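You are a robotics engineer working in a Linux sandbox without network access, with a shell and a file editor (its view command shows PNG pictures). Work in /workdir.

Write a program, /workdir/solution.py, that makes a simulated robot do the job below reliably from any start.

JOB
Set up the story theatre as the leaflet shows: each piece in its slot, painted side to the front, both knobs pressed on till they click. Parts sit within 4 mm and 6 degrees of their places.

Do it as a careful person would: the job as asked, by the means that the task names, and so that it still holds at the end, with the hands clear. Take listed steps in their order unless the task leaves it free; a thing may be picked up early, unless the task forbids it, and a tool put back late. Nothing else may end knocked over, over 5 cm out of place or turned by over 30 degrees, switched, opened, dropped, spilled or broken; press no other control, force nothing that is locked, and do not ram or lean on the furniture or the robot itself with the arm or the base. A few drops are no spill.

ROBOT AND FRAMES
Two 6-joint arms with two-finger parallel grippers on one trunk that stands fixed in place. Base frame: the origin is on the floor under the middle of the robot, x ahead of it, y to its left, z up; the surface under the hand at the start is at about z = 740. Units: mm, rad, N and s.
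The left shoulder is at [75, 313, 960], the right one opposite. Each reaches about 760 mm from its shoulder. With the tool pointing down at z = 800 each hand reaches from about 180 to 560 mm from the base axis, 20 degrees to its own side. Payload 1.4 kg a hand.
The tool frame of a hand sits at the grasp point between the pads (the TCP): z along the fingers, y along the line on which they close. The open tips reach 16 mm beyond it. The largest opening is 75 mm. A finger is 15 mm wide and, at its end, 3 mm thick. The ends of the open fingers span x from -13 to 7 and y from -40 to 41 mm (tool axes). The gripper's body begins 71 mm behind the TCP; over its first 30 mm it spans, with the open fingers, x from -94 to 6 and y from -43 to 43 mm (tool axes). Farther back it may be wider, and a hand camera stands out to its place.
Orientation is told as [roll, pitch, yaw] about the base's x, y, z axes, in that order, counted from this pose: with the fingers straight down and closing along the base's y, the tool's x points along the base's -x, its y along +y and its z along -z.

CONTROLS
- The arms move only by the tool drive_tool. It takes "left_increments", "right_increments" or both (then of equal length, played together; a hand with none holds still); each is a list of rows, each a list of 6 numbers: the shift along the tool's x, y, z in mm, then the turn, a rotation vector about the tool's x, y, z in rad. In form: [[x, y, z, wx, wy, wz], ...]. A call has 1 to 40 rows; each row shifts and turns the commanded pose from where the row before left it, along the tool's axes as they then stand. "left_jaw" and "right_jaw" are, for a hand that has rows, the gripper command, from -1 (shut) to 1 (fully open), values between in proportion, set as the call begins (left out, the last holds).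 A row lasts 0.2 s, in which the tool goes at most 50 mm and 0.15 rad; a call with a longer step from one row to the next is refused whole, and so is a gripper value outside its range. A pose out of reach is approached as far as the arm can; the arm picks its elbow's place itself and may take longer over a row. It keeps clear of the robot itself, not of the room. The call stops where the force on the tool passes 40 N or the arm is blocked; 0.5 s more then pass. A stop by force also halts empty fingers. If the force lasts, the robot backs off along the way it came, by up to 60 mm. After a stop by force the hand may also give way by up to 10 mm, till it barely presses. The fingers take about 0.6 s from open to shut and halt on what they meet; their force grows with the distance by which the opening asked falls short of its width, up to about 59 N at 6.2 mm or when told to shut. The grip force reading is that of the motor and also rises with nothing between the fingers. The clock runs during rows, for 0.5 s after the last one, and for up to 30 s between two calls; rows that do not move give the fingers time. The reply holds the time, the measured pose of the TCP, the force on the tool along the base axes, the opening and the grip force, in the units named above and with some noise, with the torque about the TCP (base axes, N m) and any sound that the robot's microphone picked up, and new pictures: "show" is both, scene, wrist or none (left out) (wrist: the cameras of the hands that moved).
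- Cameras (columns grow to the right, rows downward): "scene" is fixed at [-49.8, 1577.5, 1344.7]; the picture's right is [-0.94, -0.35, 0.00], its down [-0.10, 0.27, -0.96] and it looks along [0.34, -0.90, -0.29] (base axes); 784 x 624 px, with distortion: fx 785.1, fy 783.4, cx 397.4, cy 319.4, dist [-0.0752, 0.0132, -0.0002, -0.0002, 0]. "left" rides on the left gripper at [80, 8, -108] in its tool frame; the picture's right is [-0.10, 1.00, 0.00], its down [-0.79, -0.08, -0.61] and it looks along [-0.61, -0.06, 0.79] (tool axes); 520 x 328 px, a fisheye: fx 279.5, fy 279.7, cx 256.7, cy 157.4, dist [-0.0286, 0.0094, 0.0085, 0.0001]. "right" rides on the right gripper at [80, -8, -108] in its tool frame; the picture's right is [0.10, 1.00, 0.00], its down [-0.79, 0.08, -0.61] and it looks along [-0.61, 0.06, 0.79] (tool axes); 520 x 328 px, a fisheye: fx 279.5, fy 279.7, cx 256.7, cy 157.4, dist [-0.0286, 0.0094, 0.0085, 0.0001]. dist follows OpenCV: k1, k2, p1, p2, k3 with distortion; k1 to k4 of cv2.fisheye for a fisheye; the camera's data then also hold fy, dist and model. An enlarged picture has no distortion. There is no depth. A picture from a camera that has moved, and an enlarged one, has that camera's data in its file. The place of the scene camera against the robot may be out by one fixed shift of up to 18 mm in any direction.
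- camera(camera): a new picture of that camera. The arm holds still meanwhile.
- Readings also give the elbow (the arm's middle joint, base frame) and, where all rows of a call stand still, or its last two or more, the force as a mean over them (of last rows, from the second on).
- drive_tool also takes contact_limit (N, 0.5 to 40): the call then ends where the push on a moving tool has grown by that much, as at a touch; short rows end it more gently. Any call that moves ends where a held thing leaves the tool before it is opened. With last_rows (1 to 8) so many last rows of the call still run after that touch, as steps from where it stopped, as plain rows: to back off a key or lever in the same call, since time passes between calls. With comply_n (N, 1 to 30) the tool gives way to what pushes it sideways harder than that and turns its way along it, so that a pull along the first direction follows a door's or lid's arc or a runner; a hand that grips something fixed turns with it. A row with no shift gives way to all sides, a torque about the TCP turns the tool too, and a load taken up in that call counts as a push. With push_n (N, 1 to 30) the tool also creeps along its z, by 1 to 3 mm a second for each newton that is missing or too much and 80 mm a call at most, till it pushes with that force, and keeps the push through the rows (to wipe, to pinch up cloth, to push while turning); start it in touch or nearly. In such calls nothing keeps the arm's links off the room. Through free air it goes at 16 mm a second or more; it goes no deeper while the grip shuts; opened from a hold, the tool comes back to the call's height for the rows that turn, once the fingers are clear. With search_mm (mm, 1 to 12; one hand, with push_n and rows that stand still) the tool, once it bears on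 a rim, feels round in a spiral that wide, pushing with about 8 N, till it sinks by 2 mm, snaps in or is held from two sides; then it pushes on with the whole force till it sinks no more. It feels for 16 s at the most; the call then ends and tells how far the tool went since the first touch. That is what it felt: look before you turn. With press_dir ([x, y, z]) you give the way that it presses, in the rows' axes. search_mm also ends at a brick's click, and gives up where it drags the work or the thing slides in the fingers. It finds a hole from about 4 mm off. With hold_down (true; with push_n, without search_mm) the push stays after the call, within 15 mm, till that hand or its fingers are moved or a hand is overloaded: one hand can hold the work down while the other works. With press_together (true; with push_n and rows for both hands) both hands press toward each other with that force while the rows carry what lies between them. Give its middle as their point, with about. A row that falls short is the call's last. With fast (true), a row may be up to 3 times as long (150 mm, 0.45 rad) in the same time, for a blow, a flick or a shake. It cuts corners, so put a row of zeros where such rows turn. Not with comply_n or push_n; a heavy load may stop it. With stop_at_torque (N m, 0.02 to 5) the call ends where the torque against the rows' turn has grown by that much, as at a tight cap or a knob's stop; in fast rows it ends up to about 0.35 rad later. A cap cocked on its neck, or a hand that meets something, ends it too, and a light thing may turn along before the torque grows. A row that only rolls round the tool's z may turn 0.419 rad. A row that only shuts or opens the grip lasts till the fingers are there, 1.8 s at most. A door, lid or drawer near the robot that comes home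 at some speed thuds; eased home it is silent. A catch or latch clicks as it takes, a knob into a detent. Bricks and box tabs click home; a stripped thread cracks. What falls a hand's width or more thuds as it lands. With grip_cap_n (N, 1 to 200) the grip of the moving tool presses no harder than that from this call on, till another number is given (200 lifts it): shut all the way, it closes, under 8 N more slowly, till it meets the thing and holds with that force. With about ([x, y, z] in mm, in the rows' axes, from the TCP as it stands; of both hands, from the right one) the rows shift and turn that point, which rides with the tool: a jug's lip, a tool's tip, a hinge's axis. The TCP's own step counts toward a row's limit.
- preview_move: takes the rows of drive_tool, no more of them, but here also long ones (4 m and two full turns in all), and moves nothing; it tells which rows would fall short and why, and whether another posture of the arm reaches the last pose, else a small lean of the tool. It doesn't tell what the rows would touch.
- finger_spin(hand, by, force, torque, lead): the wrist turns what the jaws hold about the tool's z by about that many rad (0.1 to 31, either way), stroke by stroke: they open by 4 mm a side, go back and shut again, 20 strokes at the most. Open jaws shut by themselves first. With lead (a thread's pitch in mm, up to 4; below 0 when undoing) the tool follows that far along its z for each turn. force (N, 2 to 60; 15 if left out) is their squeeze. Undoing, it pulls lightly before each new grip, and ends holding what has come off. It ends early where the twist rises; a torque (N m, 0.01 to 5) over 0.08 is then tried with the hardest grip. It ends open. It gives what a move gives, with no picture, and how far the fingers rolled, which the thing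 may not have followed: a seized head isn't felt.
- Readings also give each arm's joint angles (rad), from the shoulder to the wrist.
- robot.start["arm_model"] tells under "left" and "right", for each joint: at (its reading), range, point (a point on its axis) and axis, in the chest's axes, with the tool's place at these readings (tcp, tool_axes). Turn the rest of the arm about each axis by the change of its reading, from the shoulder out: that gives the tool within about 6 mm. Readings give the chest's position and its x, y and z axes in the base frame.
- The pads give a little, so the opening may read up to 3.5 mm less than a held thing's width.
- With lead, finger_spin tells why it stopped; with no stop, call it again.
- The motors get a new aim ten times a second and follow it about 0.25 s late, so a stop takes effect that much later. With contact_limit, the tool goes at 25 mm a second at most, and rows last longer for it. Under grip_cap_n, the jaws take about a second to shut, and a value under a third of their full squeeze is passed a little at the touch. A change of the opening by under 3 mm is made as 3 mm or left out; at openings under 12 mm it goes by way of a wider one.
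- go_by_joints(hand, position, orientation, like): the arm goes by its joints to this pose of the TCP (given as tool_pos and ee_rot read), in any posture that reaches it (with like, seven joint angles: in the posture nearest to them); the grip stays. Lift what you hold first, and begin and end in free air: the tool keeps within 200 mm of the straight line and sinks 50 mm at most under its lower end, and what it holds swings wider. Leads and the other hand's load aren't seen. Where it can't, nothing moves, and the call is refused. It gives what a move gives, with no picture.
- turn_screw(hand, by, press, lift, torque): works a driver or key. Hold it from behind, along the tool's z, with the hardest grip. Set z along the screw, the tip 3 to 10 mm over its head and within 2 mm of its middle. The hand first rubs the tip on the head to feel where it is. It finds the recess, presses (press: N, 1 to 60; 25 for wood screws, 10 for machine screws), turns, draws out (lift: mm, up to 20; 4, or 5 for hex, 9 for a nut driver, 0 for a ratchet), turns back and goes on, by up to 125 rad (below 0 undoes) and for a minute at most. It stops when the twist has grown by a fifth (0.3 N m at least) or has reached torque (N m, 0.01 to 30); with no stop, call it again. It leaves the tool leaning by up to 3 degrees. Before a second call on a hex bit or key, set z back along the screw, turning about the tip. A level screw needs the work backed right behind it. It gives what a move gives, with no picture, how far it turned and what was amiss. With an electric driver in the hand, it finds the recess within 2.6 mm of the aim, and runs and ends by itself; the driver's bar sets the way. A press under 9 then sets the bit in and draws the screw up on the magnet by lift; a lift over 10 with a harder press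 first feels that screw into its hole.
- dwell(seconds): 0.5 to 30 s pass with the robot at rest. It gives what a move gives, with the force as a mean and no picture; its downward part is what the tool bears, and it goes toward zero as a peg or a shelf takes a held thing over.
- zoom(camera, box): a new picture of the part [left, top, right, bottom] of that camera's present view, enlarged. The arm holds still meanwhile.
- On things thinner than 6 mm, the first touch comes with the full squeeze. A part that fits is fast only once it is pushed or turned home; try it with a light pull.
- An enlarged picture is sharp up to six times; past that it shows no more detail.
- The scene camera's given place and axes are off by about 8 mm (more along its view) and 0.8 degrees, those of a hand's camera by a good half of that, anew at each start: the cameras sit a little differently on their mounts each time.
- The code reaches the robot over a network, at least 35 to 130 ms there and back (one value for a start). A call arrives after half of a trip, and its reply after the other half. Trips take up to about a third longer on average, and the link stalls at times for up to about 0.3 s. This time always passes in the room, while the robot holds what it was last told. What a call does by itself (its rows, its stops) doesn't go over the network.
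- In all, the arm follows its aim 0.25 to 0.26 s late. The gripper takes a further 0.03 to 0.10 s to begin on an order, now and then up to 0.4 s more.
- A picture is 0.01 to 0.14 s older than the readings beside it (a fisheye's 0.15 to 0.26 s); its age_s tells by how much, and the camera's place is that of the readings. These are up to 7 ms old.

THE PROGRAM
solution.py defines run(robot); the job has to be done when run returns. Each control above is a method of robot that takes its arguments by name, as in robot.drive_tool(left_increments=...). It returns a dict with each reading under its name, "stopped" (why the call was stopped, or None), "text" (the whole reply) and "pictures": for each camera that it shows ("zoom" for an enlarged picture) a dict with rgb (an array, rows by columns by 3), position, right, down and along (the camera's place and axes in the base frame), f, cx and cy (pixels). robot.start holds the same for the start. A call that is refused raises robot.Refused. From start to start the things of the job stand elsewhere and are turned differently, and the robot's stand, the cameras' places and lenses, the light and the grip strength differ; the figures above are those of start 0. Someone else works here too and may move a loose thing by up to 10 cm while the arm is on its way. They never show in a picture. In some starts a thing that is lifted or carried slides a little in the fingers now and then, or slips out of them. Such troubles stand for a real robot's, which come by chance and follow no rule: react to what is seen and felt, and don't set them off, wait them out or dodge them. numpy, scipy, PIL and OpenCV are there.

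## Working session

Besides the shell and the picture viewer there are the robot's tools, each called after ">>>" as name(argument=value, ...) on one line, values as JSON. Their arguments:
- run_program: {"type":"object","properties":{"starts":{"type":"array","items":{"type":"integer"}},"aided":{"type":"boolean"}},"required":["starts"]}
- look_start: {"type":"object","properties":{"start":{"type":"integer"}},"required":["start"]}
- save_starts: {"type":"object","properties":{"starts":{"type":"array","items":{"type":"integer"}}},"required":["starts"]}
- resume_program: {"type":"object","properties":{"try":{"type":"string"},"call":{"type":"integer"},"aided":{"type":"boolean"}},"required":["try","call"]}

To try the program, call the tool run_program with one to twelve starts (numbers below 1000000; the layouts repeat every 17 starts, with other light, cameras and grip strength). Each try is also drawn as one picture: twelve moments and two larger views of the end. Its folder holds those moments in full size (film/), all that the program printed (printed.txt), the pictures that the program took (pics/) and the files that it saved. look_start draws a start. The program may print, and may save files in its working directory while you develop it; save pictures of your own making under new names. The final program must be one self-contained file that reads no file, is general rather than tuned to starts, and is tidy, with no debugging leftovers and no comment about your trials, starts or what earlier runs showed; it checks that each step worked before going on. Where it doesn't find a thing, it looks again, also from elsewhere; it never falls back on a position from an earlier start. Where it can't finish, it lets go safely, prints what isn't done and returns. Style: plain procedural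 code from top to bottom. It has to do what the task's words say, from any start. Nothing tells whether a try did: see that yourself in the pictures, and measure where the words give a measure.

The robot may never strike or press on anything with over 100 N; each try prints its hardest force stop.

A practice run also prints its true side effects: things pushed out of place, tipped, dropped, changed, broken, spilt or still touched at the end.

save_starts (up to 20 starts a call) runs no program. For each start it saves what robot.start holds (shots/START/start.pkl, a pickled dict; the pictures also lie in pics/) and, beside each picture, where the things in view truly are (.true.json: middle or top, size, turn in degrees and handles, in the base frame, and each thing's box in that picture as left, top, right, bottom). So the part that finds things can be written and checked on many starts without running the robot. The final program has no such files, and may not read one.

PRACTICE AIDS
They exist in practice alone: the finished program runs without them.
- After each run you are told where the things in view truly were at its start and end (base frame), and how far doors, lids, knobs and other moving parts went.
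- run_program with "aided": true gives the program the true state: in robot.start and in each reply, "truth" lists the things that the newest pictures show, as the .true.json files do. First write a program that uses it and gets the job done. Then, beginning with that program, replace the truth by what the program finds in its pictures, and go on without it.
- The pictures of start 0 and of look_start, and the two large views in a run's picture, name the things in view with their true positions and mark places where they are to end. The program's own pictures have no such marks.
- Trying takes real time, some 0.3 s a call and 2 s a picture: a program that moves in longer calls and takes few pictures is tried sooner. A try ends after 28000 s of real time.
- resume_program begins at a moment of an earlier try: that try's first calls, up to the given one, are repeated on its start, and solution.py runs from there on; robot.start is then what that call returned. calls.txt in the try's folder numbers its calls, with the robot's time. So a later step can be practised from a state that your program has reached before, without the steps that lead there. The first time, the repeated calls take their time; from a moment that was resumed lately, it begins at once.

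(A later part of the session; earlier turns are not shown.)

```bash
cd /workdir && ls && wc -l src/*.py && cat src/a_geo.py src/b_models.py
```

```text
b.sh
dev.py
devhead.py
kin.py
lay.py
old
pics
runs
shots
solution.py
src
start0
t1.py
t2.py
tmp_run.py
v
   82 src/a_geo.py
  216 src/b_models.py
  199 src/c_vision.py
   83 src/d_arm.py
  167 src/e_belief.py
  174 src/f_motion.py
  200 src/g_find.py
  266 src/h_job.py
  164 src/i_drag.py
 1551 total
import itertools
import math

import cv2
import numpy as np
from scipy.sparse.csgraph import dijkstra
from scipy.spatial.transform import Rotation
from scipy.stats import theilslopes

# ---------------------------------------------------------------- poses (4 x 4, mm)

DEG = np.pi / 180


def pose(x=0.0, y=0.0, z=0.0, rx=0.0, ry=0.0, rz=0.0):
    """A shift, and turns about the fixed x, y, z axes in that order."""
    a, b, c, d, e, f = math.cos(rx), math.sin(rx), math.cos(ry), math.sin(ry), math.cos(rz), math.sin(rz)
    return np.array([[e * c, e * d * b - f * a, e * d * a + f * b, x],
                     [f * c, f * d * b + e * a, f * d * a - e * b, y],
                     [-d, c * b, c * a, z],
                     [0, 0, 0, 1.0]])


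def twist(v):
    """The pose of a shift v[:3] and a rotation vector v[3:]."""
    T = np.eye(4)
    T[:3, :3] = cv2.Rodrigues(np.array(v[3:], float))[0]
    T[:3, 3] = v[:3]
    return T


def untwist(T):
    return np.r_[T[:3, 3], Rotation.from_matrix(T[:3, :3]).as_rotvec()]


def inv(T):
    out = np.eye(4)
    out[:3, :3] = T[:3, :3].T
    out[:3, 3] = -T[:3, :3].T @ T[:3, 3]
    return out


def adjoint(T):
    """Turns a small twist of the frame T into one of the frame that T is given in."""
    R = T[:3, :3]
    return np.block([[R, np.cross(T[:3, 3], R.T).T], [np.zeros((3, 3)), R]])


def apply(T, points):
    return np.asarray(points, float) @ T[:3, :3].T + T[:3, 3]


def yaw_of(T):
    return np.arctan2(T[1, 0], T[0, 0])


def wrap(a):
    return (a + np.pi) % (2 * np.pi) - np.pi


def norm(v):
    return np.linalg.norm(v, axis=-1)


def gap_between(A, B):
    """Distance and angle between two poses."""
    d = untwist(inv(A) @ B)
    return norm(d[:3]), norm(d[3:])


def shifted(T, by):
    """T moved along the base axes."""
    out = T.copy()
    out[:3, 3] += by
    return out


def blend(A, B, share):
    return A @ twist(untwist(inv(A) @ B) * share)


STATE = {}


# ---------------------------------------------------------------- shapes of the kit

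UPRIGHT = pose(rx=90 * DEG)  # a prism whose outline is drawn in x and z


def rectangle(width, depth, x=0.0, y=0.0):
    return np.array([(-1, -1), (1, -1), (1, 1), (-1, 1)]) * (width / 2, depth / 2) + (x, y)


def box(x0, x1, z0, z1):
    return rectangle(x1 - x0, z1 - z0, (x0 + x1) / 2, (z0 + z1) / 2)


def oval(x, y, a, b=None, sides=24):
    t = np.linspace(0, 2 * np.pi, sides, endpoint=False)
    return np.c_[x + a * np.cos(t), y + (b or a) * np.sin(t)]


def inside(polygon, xy):
    a, b = polygon, np.roll(polygon, -1, 0)
    x, y = xy[:, :1], xy[:, 1:]
    crosses = (a[:, 1] > y) != (b[:, 1] > y)
    at = a[:, 0] + (y - a[:, 1]) * (b[:, 0] - a[:, 0]) / (b[:, 1] - a[:, 1] + 1e-12)
    return (crosses & (x < at)).sum(1) % 2 == 1


def prism(polygon, low, high, T=np.eye(4)):
    polygon = np.array(polygon, float)
    if cv2.contourArea(polygon.astype(np.float32), True) < 0:
        polygon = polygon[::-1]
    corners = np.array([[*polygon.min(0), low], [*polygon.max(0), high]])
    return dict(polygon=polygon, span=(low, high), T=T, middle=corners.mean(0), half=(corners[1] - corners[0]) / 2)


def block(x0, x1, y0, y1, z0, z1):
    return prism(box(x0, x1, y0, y1), z0, z1)


def edge_samples(a, b, n1, n2, sharp=True, light=(0, 0, 0), pitch=2.0):
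    """Rows of (point, direction, both faces' normals, way to the lighter side, sharpness) along a line."""
    a, b = np.array(a, float), np.array(b, float)
    count = max(1, round(norm(b - a) / pitch))
    return [np.r_[a + (b - a) * (i + 0.5) / count, (b - a) / norm(b - a), n1, n2, light, sharp]
            for i in range(count)]


def outward(polygon):
    e = np.roll(polygon, -1, 0) - polygon
    return np.c_[e[:, 1], -e[:, 0], np.zeros(len(e))] / norm(e)[:, None]


def moved_samples(rows, T):
    rows = np.array(rows)
    rows[:, :15] = (rows[:, :15].reshape(-1, 5, 3) @ T[:3, :3].T).reshape(-1, 15)
    rows[:, :3] += T[:3, 3]
    return rows


def prism_samples(solid, pitch=2.0, bottom=True):
    polygon, (low, high) = solid['polygon'], solid['span']
    normals, rows = outward(polygon), []
    for i, (a, b) in enumerate(zip(polygon, np.roll(polygon, -1, 0))):
        rows += edge_samples([*a, high], [*b, high], (0, 0, 1), normals[i], pitch=pitch)
        if bottom:
            rows += edge_samples([*a, low], [*b, low], (0, 0, -1), normals[i], pitch=pitch)
        rows += edge_samples([*a, low], [*a, high], normals[i - 1], normals[i],
                             normals[i - 1] @ normals[i] < 0.65, pitch=pitch)
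    return list(moved_samples(rows, solid['T']))


def rim_samples(polygon, z, pitch=2.0, dark_inside=False):
    """A hole's rim or a painted line in an upward face."""
    rows = []
    for a, b, n in zip(polygon, np.roll(polygon, -1, 0), outward(polygon)):
        rows += edge_samples([*a, z], [*b, z], (0, 0, 1), (0, 0, 1), light=0.1 * n * dark_inside, pitch=pitch)
    return rows


def surface_points(solid, pitch):
    polygon, (low, high) = solid['polygon'], solid['span']
    rim = np.concatenate([np.linspace(a, b, int(norm(b - a) / pitch) + 1, endpoint=False)
                          for a, b in zip(polygon, np.roll(polygon, -1, 0))])
    grid = np.array(list(itertools.product(*(np.arange(a + 1, b, 1.5 * pitch)
                                             for a, b in zip(polygon.min(0), polygon.max(0))))))
    layers = [(rim, z) for z in np.linspace(low, high, int((high - low) / pitch) + 2)]
    layers += [(grid[inside(polygon, grid)], z) for z in (low, high)]
    return apply(solid['T'], np.concatenate([np.c_[xy, np.full(len(xy), z)] for xy, z in layers]))


def make_model(solids, rows=(), pitch=12):
    """Solids to hide and to avoid, edges to seek in pictures, and points of the surface."""
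    points = np.concatenate([surface_points(solid, pitch) for solid in solids])
    keep = np.unique(np.round(points / (0.4 * pitch)), axis=0, return_index=True)[1]
    return dict(solids=solids, edges=np.array(rows).reshape(-1, 16), points=points[keep],
                low=points.min(0), high=points.max(0))


def flat_model(outlines, paint, tab, pitch=1.5):
    """A piece of 8 mm ply: its origin is on top of the tab's middle, its painted side faces -y."""
    solids = [prism(o, -4, 4, UPRIGHT) for o in outlines + [box(-tab / 2, tab / 2, -TAB, 0)]]
    rows = []
    for solid in solids:
        own = np.array(prism_samples(solid, pitch))
        beside = (own[:, :3] + 0.15 * (own[:, 6:9] + own[:, 9:12]))[:, ::2]
        covered = np.any([inside(other['polygon'], beside) for other in solids if other is not solid], 0)
        rows += list(own[~covered])
    for patch in paint:
        rows += list(moved_samples(rim_samples(np.array(patch, float), 4, pitch), UPRIGHT))
    return make_model(solids, rows)


def curtain_model(side):
    outline = np.array([(-12, 0), (12, 0), (4, 41), (19, 80), (26, 120), (-12, 120)]) * (side, 1)
    return flat_model([outline], [box(-12, 4.3, 38, 44) * (side, 1)], 18, 2)


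def backdrop_model():
    corner = oval(0, 0, 12)[:7] + (98, 113)
    outline = np.r_[[(-110, 0), (110, 0)], corner, corner[::-1] * (-1, 1)]
    return flat_model([outline], [oval(51.5, 98, 13), oval(7.5, 88, 14, 5)], 160, 4)


def stage_model():
    slab = prism(rectangle(280, 156), -22, 0)
    rows = prism_samples(slab, 4, bottom=False)
    for x, y, length, _, _ in SLOTS.values():
        rows += rim_samples(rectangle(length + 0.4, 8.4, x, y), 0, 1.5, True)
    for x in (-122, 122):
        rows += rim_samples(rectangle(14.4, 14.4, x, -56), 0, 1.5, True)
    return make_model([slab], rows, 20)


def board_model():
    slab = prism(rectangle(260, 300), -16, 0)
    rows = prism_samples(slab, 4, bottom=False)
    for _, _, length, x, y in SLOTS.values():
        rows += rim_samples(rectangle(length + 0.4, 8.4, x, y), 0, 2.5, True)
    return make_model([slab], rows, 20)


def tray_model(rim=3, width=6, hw=120, hd=40, hh=14, hx=35, hy=70):
    walls = [prism(rectangle(*size), -6, rim) for size in (
        (width, 310, width / 2 - 135), (width, 310, 135 - width / 2),
        (270, width, 0, 155 - width / 2), (270, width, 0, width / 2 - 155))]
    holder = prism(rectangle(hw, hd, hx, hy), 0, hh)
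    rows = prism_samples(prism(rectangle(270, 310), -6, rim), 4.1, False) + prism_samples(holder, 2.1)
    rows += rim_samples(rectangle(270 - 2 * width, 310 - 2 * width), rim, 4.1)
    return make_model(walls + [holder, block(-135, 135, -155, 155, -6, 0)], rows, 30)


def pillar_model(top=126, tip=150, r=4, band0=8, band1=12, w=22):
    body, tab = prism(rectangle(w, w), 0, top), prism(rectangle(14, 14), -TAB, 0)
    peg = prism(oval(0, 0, r), top, tip)
    rows = prism_samples(body, 2.3) + prism_samples(tab, 1.3) + prism_samples(peg, 1.3, False)
    square = rectangle(w, w)
    for z in (band0, band1, top - band1, top - band0):
        for a, b, n in zip(square, np.roll(square, -1, 0), outward(square)):
            rows += edge_samples([*a, z], [*b, z], n, n)
    return make_model([body, tab, peg], rows)


def arch_model():
    bar = prism(rectangle(270, 22), 0, 16)
    crest = prism(oval(0, 16, 85, 24, 32)[:17], -6, 6, UPRIGHT)
    rows = prism_samples(bar, 3) + [row for row in prism_samples(crest, 3) if row[2] > 16.1]
    for x in (-122, 122):
        rows += rim_samples(oval(x, 0, 4.5, sides=16), 16, 2, True)
    t = np.arange(10) * np.pi / 5
    star = np.c_[-np.sin(t), np.cos(t)] * np.tile([[1], [0.42]], (5, 1))
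    for x, z, size, turn in [(*s, turn) for s in ((0, 26.5, 9), (-26, 24.5, 6), (26, 24.5, 6)) for turn in (0, np.pi)]:
        rows += list(moved_samples(rim_samples(star * size + (x, z), 6), pose(rz=turn) @ UPRIGHT))
    return make_model([bar, crest], rows)


def knob_model(r0=9, r1=10.2, r2=10.3, r3=8.5, r4=5, z1=4, z2=11, z3=17):
    profile = np.array([(0, 0), (r0, 0), (r1, z1), (r2, z2), (r3, z3), (r4, 22), (0, 22)])
    normals, rows, half = outward(profile), [], np.pi / 24
    for t in np.arange(24) * 2 * half:
        for i in range(1, len(profile) - 1):
            (r, z), (r_up, z_up) = profile[i:i + 2]
            below, above = [np.array([n[0], 0, n[1]]) for n in normals[i - 1:i + 1]]
            left, right = pose(rz=t - half)[:3, :3], pose(rz=t + half)[:3, :3]
            mid = pose(rz=t)[:3, :3]
            rows += edge_samples(left @ (r, 0, z), right @ (r, 0, z), mid @ below, mid @ above, False, pitch=1.3)
            if r_up:
                rows += edge_samples(mid @ (r, 0, z), mid @ (r_up, 0, z_up), left @ above, right @ above, False, pitch=1.1)
    return make_model([prism(oval(0, 0, 8.5, sides=12), 0.5, 16)], rows)


TAB, SHOULDER, PEG_TOP = 12, 126, 150
# x and y on the stage, tab's length, x and y on the scenery board; in the leaflet's order
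SLOTS = {'hare': (47, -16, 20, 75, -115), 'duck': (0, -16, 20, 0, -115), 'sheep': (-47, -16, 20, -75, -115),
         'barn': (66, 22, 30, 85, -45), 'gate': (-2, 22, 30, 0, -45), 'tree': (-68, 22, 30, -85, -45),
         'backdrop': (0, 60, 160, 0, 115),
         'left curtain': (-96, -56, 18, -57, 35), 'right curtain': (96, -56, 18, 57, 35)}
FOOT = box(-17, 17, 0, 5)
MODELS = {
    'stage': stage_model(), 'board': board_model(), 'tray': tray_model(), 'arch': arch_model(),
    'hare': flat_model([FOOT, oval(3, 15, 12), oval(-7, 27, 8, 6), oval(-4, 38, 3, 9), oval(15.5, 10, 3.5, 4)],
                       [oval(-4, 39, 1.4, 6, 12), oval(-9, 28, 1.1, sides=6)], 20, 1),
    'duck': flat_model([FOOT, oval(-1, 13, 13, 9), oval(7, 25, 7), [(13, 22.4), (20, 24.7), (13, 27.5)]],
                       [oval(-3, 14, 7, 4), oval(8.6, 27, 1.1, sides=6)], 20, 1),
    'sheep': flat_model([FOOT, box(-9, 10, 4, 14), oval(1, 21, 15, 11), oval(-14.6, 28, 6, 5.5)],
                        [box(-9, -4, 5, 11), box(5, 10, 5, 11)], 20, 1),
    'barn': flat_model([[(-28, 0), (28, 0), (28, 48), (0, 76), (-28, 48)]],
                       [box(-14, 14, 0, 32), oval(0, 49, 6)], 30),
    'gate': flat_model([box(-22, -16, 0, 48), box(16, 22, 0, 48), box(-22, 22, 0, 40)], [box(-16, 16, 0, 6.7)], 30),
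    'tree': flat_model([box(-19, 19, 0, 5), box(-6, 6, 4, 45), oval(0, 68.3, 28, 26.7)],
                       [oval(x, z, 3, sides=10) for x, z in ((-4, 82), (-17, 77), (13, 74), (-15, 62), (4, 56), (18, 59))],
                       30),
    'backdrop': backdrop_model(), 'left curtain': curtain_model(1), 'right curtain': curtain_model(-1),
}
PILLARS, KNOBS = ('left pillar', 'right pillar'), ('left knob', 'right knob')
MODELS.update(dict.fromkeys(PILLARS, pillar_model()), **dict.fromkeys(KNOBS, knob_model()))
```

```bash
cd /workdir && cat src/c_vision.py src/d_arm.py
```

```text
# ---------------------------------------------------------------- pictures and edge fitting

def make_view(picture):
    """A picture with its camera's pose and the colour image that edges are sought in."""
    view = dict(picture, robot=[])
    view['T'] = np.eye(4)
    view['T'][:3] = np.c_[picture['right'], picture['down'], picture['along'], picture['position']]
    view['T'] = twist(untwist(view['T']))
    view['tone'] = cv2.GaussianBlur((picture['rgb'].astype(np.float32) / 160) ** 1.6, (0, 0), 0.6)
    return view


def project(view, X):
    """Pixels of points that are given in the camera's frame."""
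    k = view.get('dist')
    if view.get('model') == 'fisheye':
        r = np.hypot(X[..., 0], X[..., 1]) + 1e-9
        t = np.minimum(np.arctan2(r, X[..., 2]), 1.5)
        xy = X[..., :2] * (t * (1 + k[0] * t**2 + k[1] * t**4 + k[2] * t**6 + k[3] * t**8) / r)[..., None]
    else:
        xy = X[..., :2] / np.maximum(X[..., 2:], 1.0)
        if k is not None:
            x, y = xy[..., 0], xy[..., 1]
            r2 = np.minimum(x * x + y * y, 1.5)
            s = 1 + k[0] * r2 + k[1] * r2**2 + k[4] * r2**3
            xy = np.stack([x * s + 2 * k[2] * x * y + k[3] * (r2 + 2 * x * x),
                           y * s + 2 * k[3] * x * y + k[2] * (r2 + 2 * y * y)], -1)
    return xy * (view['f'], view.get('fy', view['f'])) + (view['cx'], view['cy'])


def pixels(view, points):
    return project(view, apply(inv(view['T']), points))


def in_picture(view, uv, border=3):
    rows, columns = view['rgb'].shape[:2]
    return (uv[..., 0] > border) & (uv[..., 0] < columns - 1 - border) & \
        (uv[..., 1] > border) & (uv[..., 1] < rows - 1 - border)


def sample(image, uv):
    """The image's values at pixels of any shape."""
    flat = uv.reshape(-1, 2).astype(np.float32)
    count = len(flat)
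    flat = np.concatenate([flat, np.zeros((256 - count % 256, 2), np.float32)]).reshape(-1, 256, 2)
    values = cv2.remap(image, flat, None, cv2.INTER_LINEAR, borderMode=cv2.BORDER_REPLICATE)
    return values.reshape(-1, *image.shape[2:])[:count].reshape(uv.shape[:-1] + image.shape[2:])


def blocked(solid, eye, points):
    """Which lines from the eye to the points pass through a prism (all in the prism's frame)."""
    polygon = solid['polygon']
    low, high = solid['middle'] - solid['half'], solid['middle'] + solid['half']
    way = points - eye + 1e-9
    t0, t1 = (low - eye) / way, (high - eye) / way
    enter, leave = np.maximum(np.minimum(t0, t1).max(1), 0), np.minimum(np.maximum(t0, t1).min(1), 1)
    hit = enter < leave
    if hit.any():
        way = way[hit, :2]
        p, d = eye[:2] + way * (enter[hit, None] + 1e-7), way * (leave - enter)[hit, None]
        e = np.roll(polygon, -1, 0) - polygon
        w = polygon[None] - p[:, None]
        det = d[:, :1] * e[:, 1] - d[:, 1:] * e[:, 0] + 1e-12
        s = (w[..., 0] * e[:, 1] - w[..., 1] * e[:, 0]) / det
        u = (w[..., 0] * d[:, 1:] - w[..., 1] * d[:, :1]) / det
        hit[hit] = ((s > 0) & (s < 1) & (u >= 0) & (u <= 1)).any(1) | inside(polygon, p)
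    return hit


def hidden(eye, points, scene):
    """Which points are covered by the scene's (model, pose) pairs."""
    out = np.zeros(len(points), bool)
    for model, T in scene:
        for solid in model['solids']:
            back = inv(T @ solid['T'])
            out |= blocked(solid, apply(back, eye), apply(back, points))
    return out


def placed(parts, T):
    return [(model, T @ local) for model, local in parts]


def seen_edges(view, parts, T, scene, most=700):
    """Samples of a rigid group's edges that the camera sees, in the group's frame."""
    rows = np.concatenate([moved_samples(model['edges'], local) for model, local in parts])
    at, along, n1, n2, _ = rows[:, :15].reshape(-1, 5, 3).transpose(1, 0, 2)
    to_eye = apply(inv(T), view['T'][:3, 3]) - at
    to_eye /= norm(to_eye)[:, None]
    a, b = (to_eye * n1).sum(1), (to_eye * n2).sum(1)
    uv = pixels(view, apply(T, at))
    keep = np.where(rows[:, 15] > 0, np.maximum(a, b) > 0.06, (a > 0) != (b > 0))
    index = np.flatnonzero(keep & (np.abs((to_eye * along).sum(1)) < 0.97) & in_picture(view, uv))
    index = index[np.sort(np.unique(uv[index] // 2 @ (1, 1000), return_index=True)[1])]
    lifted = apply(T, (at + 0.3 * (n1 + n2) + 0.5 * to_eye)[index])
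    covers = placed(parts, T) + list(scene) + placed(view['robot'], view['T'])
    index = index[~hidden(view['T'][:3, 3], lifted, covers)]
    return rows[index[np.linspace(0, len(index) - 1, min(most, len(index))).astype(int)]]


def edge_motion(view, T, rows):
    """The samples' pixels, their normals in the picture, and how the pixels move with a twist of T."""
    at = rows[:, :3]
    uv = pixels(view, apply(T, at))
    pull = np.stack([(pixels(view, apply(T, at + 0.05 * axis)) - uv) / 0.05 for axis in np.eye(3)], 2)
    tangent = (pull * rows[:, None, 3:6]).sum(2)
    normal = tangent[:, ::-1] * (1, -1) / (norm(tangent)[:, None] + 1e-9)
    return uv, normal, np.concatenate([pull, np.cross(at[:, None], pull)], 2)


def edge_distances(view):
    """For each of eight directions, every pixel's distance from an edge of about that direction."""
    if 'distances' not in view:
        smooth = cv2.GaussianBlur(view['rgb'], (0, 0), 1.1)
        gx, gy = cv2.Sobel(smooth, cv2.CV_32F, 1, 0), cv2.Sobel(smooth, cv2.CV_32F, 0, 1)
        angle = np.arctan2(2 * (gx * gy).sum(2), (gx * gx - gy * gy).sum(2)) / 2
        edge = cv2.Canny(smooth, 20, 36, L2gradient=True) > 0
        near = [edge & (np.abs(wrap(2 * (angle - k * np.pi / 8))) < 0.75) for k in range(8)]
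        view['distances'] = np.array([cv2.distanceTransform(np.uint8(~m), cv2.DIST_L2, 3) for m in near])
    return view['distances']


def rough_fit(views, parts, T, covariance, scene):
    """Try many poses within the covariance, and close in on those whose edges lie nearest to the pictures'."""
    random = np.random.default_rng(0)
    sets = [(view, seen_edges(view, parts, T, scene, 200)) for view in views]
    sets = [(view, rows) for view, rows in sets if len(rows)]
    start, hold = T, np.linalg.inv(covariance)
    for _ in range(7 if sets else 0):
        steps = random.standard_normal((1500, 6)) @ np.linalg.cholesky(covariance).T * 1.2
        motions = [edge_motion(view, T, rows) for view, rows in sets]
        moves = [np.float32(J) @ np.float32(steps.T) for _, _, J in motions]
        size = max(move.std() for move in moves)
        if size < 0.8:
            break
        scores = []
        for (view, _), (uv, normal, _), move in zip(sets, motions, moves):
            distances = edge_distances(view)
            k = np.round(np.arctan2(normal[:, 1], normal[:, 0]) * 8 / np.pi).astype(int) % 8
            u = np.clip(uv[:, :1] + move[:, 0] + 0.5, 0, distances.shape[2] - 1).astype(int)
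            v = np.clip(uv[:, 1:] + move[:, 1] + 0.5, 0, distances.shape[1] - 1).astype(int)
            scores.append(1 / (1 + (distances[k[:, None], v, u] / max(1.5, 0.3 * size)) ** 2))
        away = steps + untwist(inv(start) @ T)
        score = np.concatenate(scores).mean(0) - 0.002 * ((away @ hold) * away).sum(1)
        best = steps[np.argsort(-score)[:30]]
        T, covariance = T @ twist(best[:10].mean(0)), np.cov(best.T) + 0.03 * covariance
    return T


def match_edges(view, uv, normal, side, reach):
    """For each sample the offset (pixels) of the picture's likeliest edge along the normal, and a weight."""
    offsets = np.arange(-2 * math.ceil(reach) - 4, 2 * math.ceil(reach) + 5) / 2
    line = uv[:, None] + offsets[:, None] * normal[:, None]
    tone = sum(sample(view['tone'], line + s * normal[:, None, ::-1] * (1, -1)) for s in (-1.2, 0, 1.2)) / 3
    step = tone[:, 4:] - tone[:, :-4]
    strength = 100 * norm(step) / np.sqrt(tone.mean((1, 2))[:, None] + 0.05)
    strength[(step[..., 1] * side[:, None] < -1e-6) | ~in_picture(view, line[:, 2:-2], 1)] = 0
    offsets, before, here, after = offsets[3:-3], strength[:, :-2], strength[:, 1:-1], strength[:, 2:]
    peak = (here >= before) & (here > after) & (here > 5)
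    rows, best = np.arange(len(uv)), (peak * here / (here + 25) * np.exp(-(offsets / reach) ** 2)).argmax(1)
    before, here, after = before[rows, best], here[rows, best], after[rows, best]
    fine = 0.25 * (after - before) / np.maximum(2 * here - before - after, 1e-3)
    return offsets[best] + np.clip(fine, -0.3, 0.3), peak[rows, best] * here / (here + 15)


def fit(views, parts, start, covariance, scene=(), search=None):
    """Move a rigid group of (model, pose in the group) till its edges lie on those of the pictures.

    The covariance tells how far it may be from the start, along and about its own axes.
    Gives the pose, the share of the edges that were met, and the new covariance."""
    hold, sets = np.linalg.inv(covariance), []
    T = rough_fit(views, parts, start, covariance if search is None else np.linalg.inv(hold + np.linalg.inv(search)), scene)
    for round_, reach in enumerate((4, 3, 2, 1.5, 1.5)):
        if round_ in (0, 3):
            sets = [(view, seen_edges(view, parts, T, scene)) for view in views]
            sets = [(view, rows) for view, rows in sets if len(rows)]
        if sum(len(rows) for _, rows in sets) < 15:
            return start, 0.0, covariance
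        matches = []
        for view, rows in sets:
            uv, normal, J = edge_motion(view, T, rows)
            J = (J * normal[:, :, None]).sum(1)
            offset, weight = match_edges(view, uv, normal, (J[:, :3] * rows[:, 12:15]).sum(1), reach)
            matches.append((J, offset, weight, np.full(len(J), min(1, 100 / len(J)))))
        J, offset, weight, worth = map(np.concatenate, zip(*matches))
        away, step = untwist(inv(start) @ T), np.zeros(6)
        for scale in (0.7 * reach, 0.45 * reach, 0.35 * reach, 0.35 * reach):
            w = worth * weight / (1 + ((offset - J @ step) / scale) ** 2) ** 2 / (0.5 * reach) ** 2
            H = J.T @ (J * w[:, None]) + hold
            step = np.linalg.solve(H, J.T @ (w * offset) - hold @ away)
        T = T @ twist(step)
    return T, float(np.mean((np.abs(offset - J @ step) < 1) & (weight > 0.3))), np.linalg.inv(H)


def slack(*spreads):
    """A covariance from three spreads in mm and three in degrees."""
    return np.diag((np.array(spreads) * (1, 1, 1, DEG, DEG, DEG)) ** 2)


# ---------------------------------------------------------------- the arms

SIDE = {'left': 1, 'right': -1}
OTHER = {'left': 'right', 'right': 'left'}
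DOWN = pose(ry=np.pi)  # fingers straight down, closing along y
UPPER_ARM, FOREARM, FOREARM_BEND = 264.0, math.hypot(245, 60), math.atan2(245, 60)
# joints: azimuth, shoulder, elbow, wrist pitch, wrist swing, roll
LOWEST = np.array([-2.5, -1.536, 0.30, -1.536, -1.536, -2.059])
HIGHEST = np.array([2.5, 2.059, 3.054, 1.536, 1.536, 2.059])


def link_poses(hand, q):
    """Shoulder, elbow, wrist pitch joint, wrist centre and tool."""
    shoulder = pose(60, 300 * SIDE[hand], 960, rz=q[0]) @ pose(20, ry=q[1])
    elbow = shoulder @ pose(z=UPPER_ARM, ry=q[2] - np.pi / 2)
    pitch = elbow @ pose(245, 0, 60, ry=q[3] - np.pi / 2)
    wrist = pitch @ pose(z=-74, rx=q[4])
    return shoulder, elbow, pitch, wrist, wrist @ pose(rz=q[5]) @ pose(-44, 0, -166.3, ry=np.pi)


def forward(hand, q):
    return link_poses(hand, q)[-1]


def inverse(hand, T):
    """The joints for a tool pose, and how far inside the arm's limits that is (rad, below 0: outside)."""
    wrist = apply(T, (-44, 0, -166.3)) - (60, 300 * SIDE[hand], 960)
    azimuth = math.atan2(wrist[1], wrist[0])
    own = pose(rz=-azimuth) @ T
    pitch, swing = math.atan2(-own[2, 2], own[0, 2]), math.asin(np.clip(own[1, 2], -1, 1))
    pitch = wrap(pitch - np.pi / 2) + np.pi / 2
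    roll = yaw_of(pose(rx=swing, ry=pitch - np.pi / 2).T @ own @ DOWN)
    out, up = math.hypot(wrist[0], wrist[1]) - 20 - 74 * math.cos(pitch), wrist[2] + 74 * math.sin(pitch)
    span = math.hypot(out, up)
    bend = math.acos(np.clip((span**2 - UPPER_ARM**2 - FOREARM**2) / (2 * UPPER_ARM * FOREARM), -1, 1))
    shoulder = math.atan2(out, up) - math.atan2(FOREARM * math.sin(bend), UPPER_ARM + FOREARM * math.cos(bend))
    elbow = bend + np.pi / 2 - FOREARM_BEND
    q = np.array([azimuth, shoulder, elbow, pitch + np.pi / 2 - shoulder - elbow, swing, roll])
    return q, min((q - LOWEST).min(), (HIGHEST - q).min(), (UPPER_ARM + FOREARM - span) / 100)


def finger_model(side):
    """One finger, its inner face at y = 0; its edges are the outline that the hand's own camera sees."""
    solids = [prism(outline, *sorted((-side * inner, -side * outer)), UPRIGHT) for outline, inner, outer in (
        ([(7, 16), (-7, 16), (-25, -4), (7, -4)], 0, 6.5), ([(7, -4), (-25, -4), (-47, -30), (7, -30)], 1, 16),
        ([(7, -30), (-47, -30), (-94, -70), (7, -70)], 2, 28))]
    line = np.array([(6.5, 24.1, -50), (6.5, 15.7, -30), (6.5, 7.3, -9), (6.5, 5.2, 4), (6.5, 2.9, 16), (6.5, 0, 16),
                     (-7.2, 0, 15.8), (-43.7, 1.85, -27)]) * (1, side, 1)
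    rows = [row for a, b in zip(line, line[1:]) for row in edge_samples(a, b, (5, 0, -3), (5, 0, -3), pitch=1.5)]
    return make_model(solids, rows, 10)


FINGERS = {side: finger_model(side) for side in (1, -1)}
PALM = make_model([block(-94, 8, -46, 46, -101, -62), block(-78, -10, -34, 34, -200, -101)], pitch=22)
CAMERA = make_model([block(64, 98, -24, 24, -128, -92), block(-10, 64, -14, 14, -135, -105)], pitch=18)
LINKS = [make_model([block(*sizes)], pitch=45) for sizes in (
    (-45, 45, -45, 45, -40, 300), (-40, 285, -40, 40, -40, 100), (-40, 80, -40, 40, -110, 40))]


def finger_parts(T, gap):
    return [(FINGERS[side], T @ pose(y=side * gap / 2)) for side in (1, -1)]


def arm_parts(hand, q, gap):
    """The arm as (model, pose) pairs, the camera first."""
    *links, _, T = link_poses(hand, q)
    return [(CAMERA, T), (PALM, T)] + finger_parts(T, gap) + list(zip(LINKS, links))


def read_gap(hand):
    return STATE['reply'][hand + '_finger_gap']


def read_tool(hand):
    reply = STATE['reply']
    return pose(*reply[hand + '_tool_pos'], *reply[hand + '_ee_rot']) @ DOWN


def read_joints(hand):
    a, s = STATE['reply'][hand + '_joint angles'], SIDE[hand]
    return np.array([-s * a[0], a[1], a[3], a[4], s * (a[5] - np.pi / 2), s * a[6]])
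```

```bash
cd /workdir && cat src/e_belief.py src/f_motion.py
```

```text
# ---------------------------------------------------------------- what is believed about the arms and the things

CARRIERS = {'stage': 762, 'board': 756, 'tray': 746}  # the heights of their frames
PLAY = 0.25 * DEG  # the part of a joint's error that changes with the posture
UNKNOWNS = {**{(hand, kind): spread for hand in SIDE for kind, spread in (
    ('joints', [2.5 * DEG] * 6), ('play', [PLAY] * 6), ('camera', [4] * 3 + [0.3 * DEG] * 3))},
    **{name: [30, 30, 0.1] for name in CARRIERS}}
AT = {key: slice(end - len(spread), end)
      for (key, spread), end in zip(UNKNOWNS.items(), np.cumsum([len(s) for s in UNKNOWNS.values()]))}


def start_belief(robot):
    """A Kalman filter over the unknowns; 'on' holds what each other thing rides on, and its pose there."""
    spreads = np.concatenate(list(UNKNOWNS.values()))
    STATE.update(robot=robot, reply=robot.start, x=np.zeros(len(spreads)), P=np.diag(spreads**2), on={}, found=set())
    STATE['lens'] = {hand: make_view(robot.start['pictures'][hand]) for hand in SIDE}
    for hand, lens in STATE['lens'].items():
        lens['seat'] = inv(read_tool(hand)) @ lens['T']


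def call(control, **arguments):
    """Use a control that moves or waits; the more an arm has moved, the less is known of its play."""
    before = {hand: read_joints(hand) for hand in SIDE}
    STATE['reply'] = getattr(STATE['robot'], control)(**arguments)
    for hand in SIDE:
        at, kept = AT[hand, 'play'], math.exp(-np.abs(read_joints(hand) - before[hand]).sum() / 1.5 - 0.002)
        STATE['x'][at] *= kept
        STATE['P'][at] *= kept
        STATE['P'][:, at] *= kept
        STATE['P'][at, at] += np.eye(6) * PLAY**2 * (1 - kept**2)
    return STATE['reply']


def disturb(name, mm):
    """A carrier may have been moved by about so much."""
    STATE['P'][AT[name], AT[name]] += np.diag([mm, mm, min(mm / 150, 0.1)]) ** 2


def joint_errors(hand, x=None):
    x = STATE['x'] if x is None else x
    return x[AT[hand, 'joints']] + x[AT[hand, 'play']]


def correction(hand, q, x=None):
    """What turns a pose that is read at these joints into the true one."""
    return forward(hand, q + joint_errors(hand, x)) @ inv(forward(hand, q))


def true_joints(hand):
    return read_joints(hand) + joint_errors(hand)


def camera_pose(view, x=None):
    x = STATE['x'] if x is None else x
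    return correction(view['hand'], view['joints'], x) @ view['read'] @ twist(x[AT[view['hand'], 'camera']])


def where(name, x=None):
    """The believed pose of a hand's tool or of a thing."""
    x = STATE['x'] if x is None else x
    if name == 'table':
        return np.eye(4)
    if name in SIDE:
        return correction(name, read_joints(name), x) @ read_tool(name)
    if name in CARRIERS:
        return pose(*x[AT[name]][:2], CARRIERS[name], rz=x[AT[name]][2])
    parent, local = STATE['on'][name]
    return where(parent, x) @ local


def put(name, parent, T):
    STATE['on'][name] = (parent, inv(where(parent)) @ T)


def riders(parent):
    return [name for name, (other, _) in STATE['on'].items() if other == parent]


def group(name, without=()):
    """A thing and what rides on it, as (model, pose in the thing's frame)."""
    own = [] if name in SIDE else [(MODELS[name], np.eye(4))]
    return own + [(MODELS[other], STATE['on'][other][1]) for other in riders(name) if other not in without]


def things(without=()):
    names = sorted(STATE['found']) + list(STATE['on'])
    return [(MODELS[name], where(name)) for name in names if name not in without]


def robot_parts(hand):
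    return arm_parts(hand, true_joints(hand), read_gap(hand))


def hand_view(hand, picture):
    view = make_view(picture)
    return refresh(dict(view, hand=hand, read=view['T'], joints=read_joints(hand)))


def refresh(view):
    """Bring the view's camera pose, and the robot's parts that may hide things in it, up to date."""
    view['T'] = camera_pose(view)
    view['robot'] = placed(robot_parts(view['hand'])[1:4] + robot_parts(OTHER[view['hand']]), inv(view['T']))
    return view


def look(hand, points=None):
    """A picture from a hand's camera; with points, an enlarged one round them."""
    if points is None:
        return hand_view(hand, STATE['robot'].camera(camera=hand)['pictures'][hand])
    lens = STATE['lens'][hand]
    uv = pixels(dict(lens, T=where(hand) @ lens['seat'] @ twist(STATE['x'][AT[hand, 'camera']])), points)
    half = np.clip(np.ptp(uv, axis=0).max() / 2 + 10, 60, 150)
    middle = np.clip((uv.min(0) + uv.max(0)) / 2, half, np.array(lens['rgb'].shape[1::-1]) - half)
    window = [int(v) for v in np.r_[middle - half, middle + half]]
    return hand_view(hand, STATE['robot'].zoom(camera=hand, box=window)['pictures']['zoom'])


def trial_fit(view, name, parts, scene, x, P, search=None):
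    """Fit a carrier or the fingers in a view; gives the share of edges met and the filter's state after that."""
    def relative(state):
        return inv(camera_pose(view, state)) @ where(name, state)

    seen = relative(x)
    J = np.stack([untwist(inv(seen) @ relative(x + step)) / 1e-5 for step in np.eye(len(x)) * 1e-5], 1)
    before = J @ P @ J.T + slack(0.05, 0.05, 0.05, 0.01, 0.01, 0.01)
    view['T'] = camera_pose(view, x)
    T, share, after = fit([view], parts, view['T'] @ seen, before, scene, search)
    gain = P @ J.T @ np.linalg.inv(before)
    for _ in range(3):
        x = x + gain @ untwist(inv(relative(x)) @ inv(view['T']) @ T)
    return share, x, P - gain @ (before - after) @ gain.T


def sight(view, name, without=(), least=0.5):
    """Improve the belief from a carrier in this view; tells whether it was seen where it should be."""
    scene = things([name] + [other for other in riders(name) if other not in without])
    share, x, P = trial_fit(view, name, group(name, without), scene, STATE['x'], STATE['P'])
    note('sight', view, name, share)
    if share > least:
        STATE.update(x=x, P=P)
    refresh(view)
    return share > least


def sight_fingers(view):
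    """The open fingers tell how the camera sits on the hand."""
    hand = view['hand']
    dark = np.repeat(np.clip(view['rgb'].max(2), 70, 120)[..., None], 3, 2)
    outline = make_view(dict(view, rgb=dark))
    share, x, P = trial_fit(outline, hand, [(dict(m, solids=[]), T) for m, T in finger_parts(np.eye(4), read_gap(hand))],
                            [], STATE['x'], STATE['P'])
    note('fingers', view, hand, share)
    if share > 0.6:
        STATE.update(x=x, P=P)
    refresh(view)
    return share > 0.6


def sight_thing(views, name, covariance, least=0.5):
    """Improve the pose of a piece from these views; tells whether it was seen about where it should be."""
    T, share, after = fit([refresh(view) for view in views], group(name), where(name), covariance, things([name]))
    note('thing', name, share, de(where(name), T))
    if share > least:
        put(name, STATE['on'][name][0], T)
    return share > least


# ---------------------------------------------------------------- moving

TABLE = 740
LEVERS = np.array([500, 450, 350, 280, 220, 130])  # about how far the hand sweeps for a rad of each joint
ROOM = make_model([block(150, 1000, -900, 900, 700, TABLE), block(-150, 135, -420, 420, 800, 895),
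                   block(-150, 10, -80, 80, 895, 1700), block(700, 900, -900, 900, TABLE, 1100)], pitch=500)


class Trouble(Exception):
    """A step did not work."""


def boxes_of(parts):
    """The solids' bounding boxes, stacked for clearance()."""
    solids = [(inv(T @ solid['T'] @ pose(*solid['middle'])), solid['half']) for model, T in parts
              for solid in model['solids']]
    return np.float32([T[:3] for T, _ in solids]), np.float32([half for _, half in solids])


def points_of(parts):
    return np.concatenate([apply(T, model['points']) for model, T in parts])


def clearance(points, boxes):
    """The least distance of the points from the boxes; below 0 where they reach into one."""
    frames, halves = boxes
    beyond = np.abs(frames[:, :, :3] @ np.float32(points.T) + frames[:, :, 3:]) - halves[:, :, None]
    deepest = beyond.max(1)
    return deepest.min() if deepest.min() < 0 else np.sqrt((np.maximum(beyond, 0) ** 2).sum(1).min())


def obstacles(hand, without=()):
    return boxes_of(things(riders(hand) + list(without)) + robot_parts(OTHER[hand]) + [(ROOM, np.eye(4))])


def arm_points(hand, q, gap=None, load=()):
    """Surface points of the arm beyond the elbow, and of what it holds."""
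    parts = arm_parts(hand, q, read_gap(hand) if gap is None else gap)
    return points_of(parts[:4] + parts[5:] + [(model, parts[0][1] @ local) for model, local in load])


def posture(hand, T):
    """The true joints for a true tool pose, and how far inside the limits that is."""
    q, margin = inverse(hand, T)
    read = q - joint_errors(hand)
    return q, min(margin, (read - LOWEST).min(), (HIGHEST - read).min())


def to_read(hand, T):
    """What the arm reads when its tool is truly at T."""
    return inv(correction(hand, inverse(hand, T)[0] - joint_errors(hand))) @ T


def drive(hand, path, rest=4, jaw=None, **options):
    """Go through these poses (as the arm reads them) and stand still for some rows."""
    poses = [read_tool(hand)] + list(path)
    rows = [untwist(inv(a) @ b).tolist() for a, b in zip(poses, poses[1:])] + [[0.0] * 6] * rest
    if jaw is not None:
        options[hand + '_jaw'] = float(np.clip(jaw / 37.5 - 1, -1, 1))
    for first in range(0, len(rows), 40):
        reply = call('drive_tool', **{hand + '_increments': rows[first:first + 40]}, **options)
        if reply['stopped']:
            break
    return reply


def line_to(hand, T, step):
    """Poses, as the arm reads them, along the straight way to the true pose T."""
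    start, end = read_tool(hand), to_read(hand, T)
    distance, angle = gap_between(start, end)
    count = int(max(distance, angle * 300) / step) + 1
    return [blend(start, end, i / count) for i in range(1, count + 1)]


def slide(hand, T, step=12, **options):
    return drive(hand, line_to(hand, T, step), **options)


def settle(hand, T, within=1.0, tries=4):
    """Take up what the soft joints have left of a move."""
    for _ in range(tries):
        distance, angle = gap_between(where(hand), T)
        if max(distance, angle * 100) < within:
            break
        slide(hand, T)


def set_jaw(hand, opening, **options):
    return drive(hand, [], 4, opening, **options)


def shortest_way(start, goal, scatter, room_at, weights, margin):
    """Waypoints to the goal over scattered points, with room to spare on the way; None if none are found.

    The weights turn a point's numbers into mm. Near a cramped start or goal less room will do."""
    ends = [(end, 0.8 * min(room_at(end), 25) - 0.5) for end in (start, goal)]

    def free(point):
        return room_at(point) > min([margin] + [room + 0.1 * norm((point - end) * weights) for end, room in ends])

    def passable(a, b):
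        count = int(norm((b - a) * weights) / 15) + 2
        return all(free(a + (b - a) * (i + 0.5) / count) for i in np.random.default_rng(0).permutation(count))

    nodes, checked = [start, goal], {}
    for effort in range(5):
        nodes += [point for point in scatter(effort) if free(point)] if effort else []
        cost = norm((np.array(nodes)[:, None] - nodes) * weights) + 60
        for _ in range(150):
            for pair in (pair for pair, good in checked.items() if not good):
                cost[pair] = cost[pair[::-1]] = np.inf
            before, chain = dijkstra(cost, indices=1, return_predecessors=True)[1], [0]
            while chain[-1] != 1 and before[chain[-1]] >= 0:
                chain.append(before[chain[-1]])
            if chain[-1] != 1:
                break
            for pair in zip(chain, chain[1:]):
                if pair not in checked:
                    checked[pair] = passable(nodes[pair[0]], nodes[pair[1]])
                if not checked[pair]:
                    break
            else:
                return [nodes[i] for i in chain[1:]]
    return None


def route(hand, goal):
    """Joint waypoints that keep the arm and its load clear of everything."""
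    start, boxes, load, random = true_joints(hand), obstacles(hand), group(hand), np.random.default_rng(0)

    def scatter(effort):
        lifted = [posture(hand, shifted(forward(hand, q), random.normal(0, 0.2 * up, 3) + (0, 0, up)))[0]
                  for q in (start, goal) for up in range(20, 200, 15)]
        between = start + (goal - start) * random.uniform(-0.1, 1.1, (100, 1)) - (0, 0.2, 0, 0, 0, 0)
        postures = lifted + list(between + random.normal(0, 0.1 * effort, (100, 6)))
        return [q for q in postures if (q - LOWEST).min() > 0.08 and (HIGHEST - q).min() > 0.08 and
                np.allclose(inverse(hand, forward(hand, q))[0], q, atol=0.01)]

    return shortest_way(start, goal, scatter, lambda q: clearance(arm_points(hand, q, load=load), boxes), LEVERS, 18)


def park(hand):
    travel(hand, pose(270, 400 * SIDE[hand], 1010) @ DOWN, 30)


def make_room(hand, poses):
    """Park the other arm if it is in the way of this one at any of these tool poses."""
    other = boxes_of(robot_parts(OTHER[hand]))
    if min(clearance(arm_points(hand, posture(hand, T)[0], load=group(hand)), other) for T in poses) < 25:
        park(OTHER[hand])


def travel(hand, T, within=3.0, jaw=None):
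    """Bring the tool to a true pose through free air."""
    goal, margin = posture(hand, T)
    way = route(hand, goal) if margin > 0 else None
    if way is None:
        raise Trouble(f'the {hand} hand has no clear way')
    for q in way:
        a, b = read_joints(hand), q - joint_errors(hand)
        fine = [forward(hand, a + (b - a) * share) for share in np.linspace(0, 1, 21)]
        count = int(max(max(d / 28, turn / 0.09) for d, turn in map(gap_between, fine, fine[1:])) * 20) + 1
        reply = drive(hand, [forward(hand, a + (b - a) * i / count) for i in range(1, count + 1)], jaw=jaw)
        if reply['stopped']:
            raise Trouble(f'the {hand} arm was stopped: {reply["stopped"]}')
        settle(hand, forward(hand, q), within if q is way[-1] else 10, 2)


def press(hand, force, moves=(), rest=4, **options):
    """Push straight down with this force, while the tool goes through poses given in its present frame."""
    down = (where(hand)[:3, :3].T @ (0, 0, -1)).tolist()
    return drive(hand, [read_tool(hand) @ T for T in moves], rest, push_n=force, press_dir=down, **options)
```

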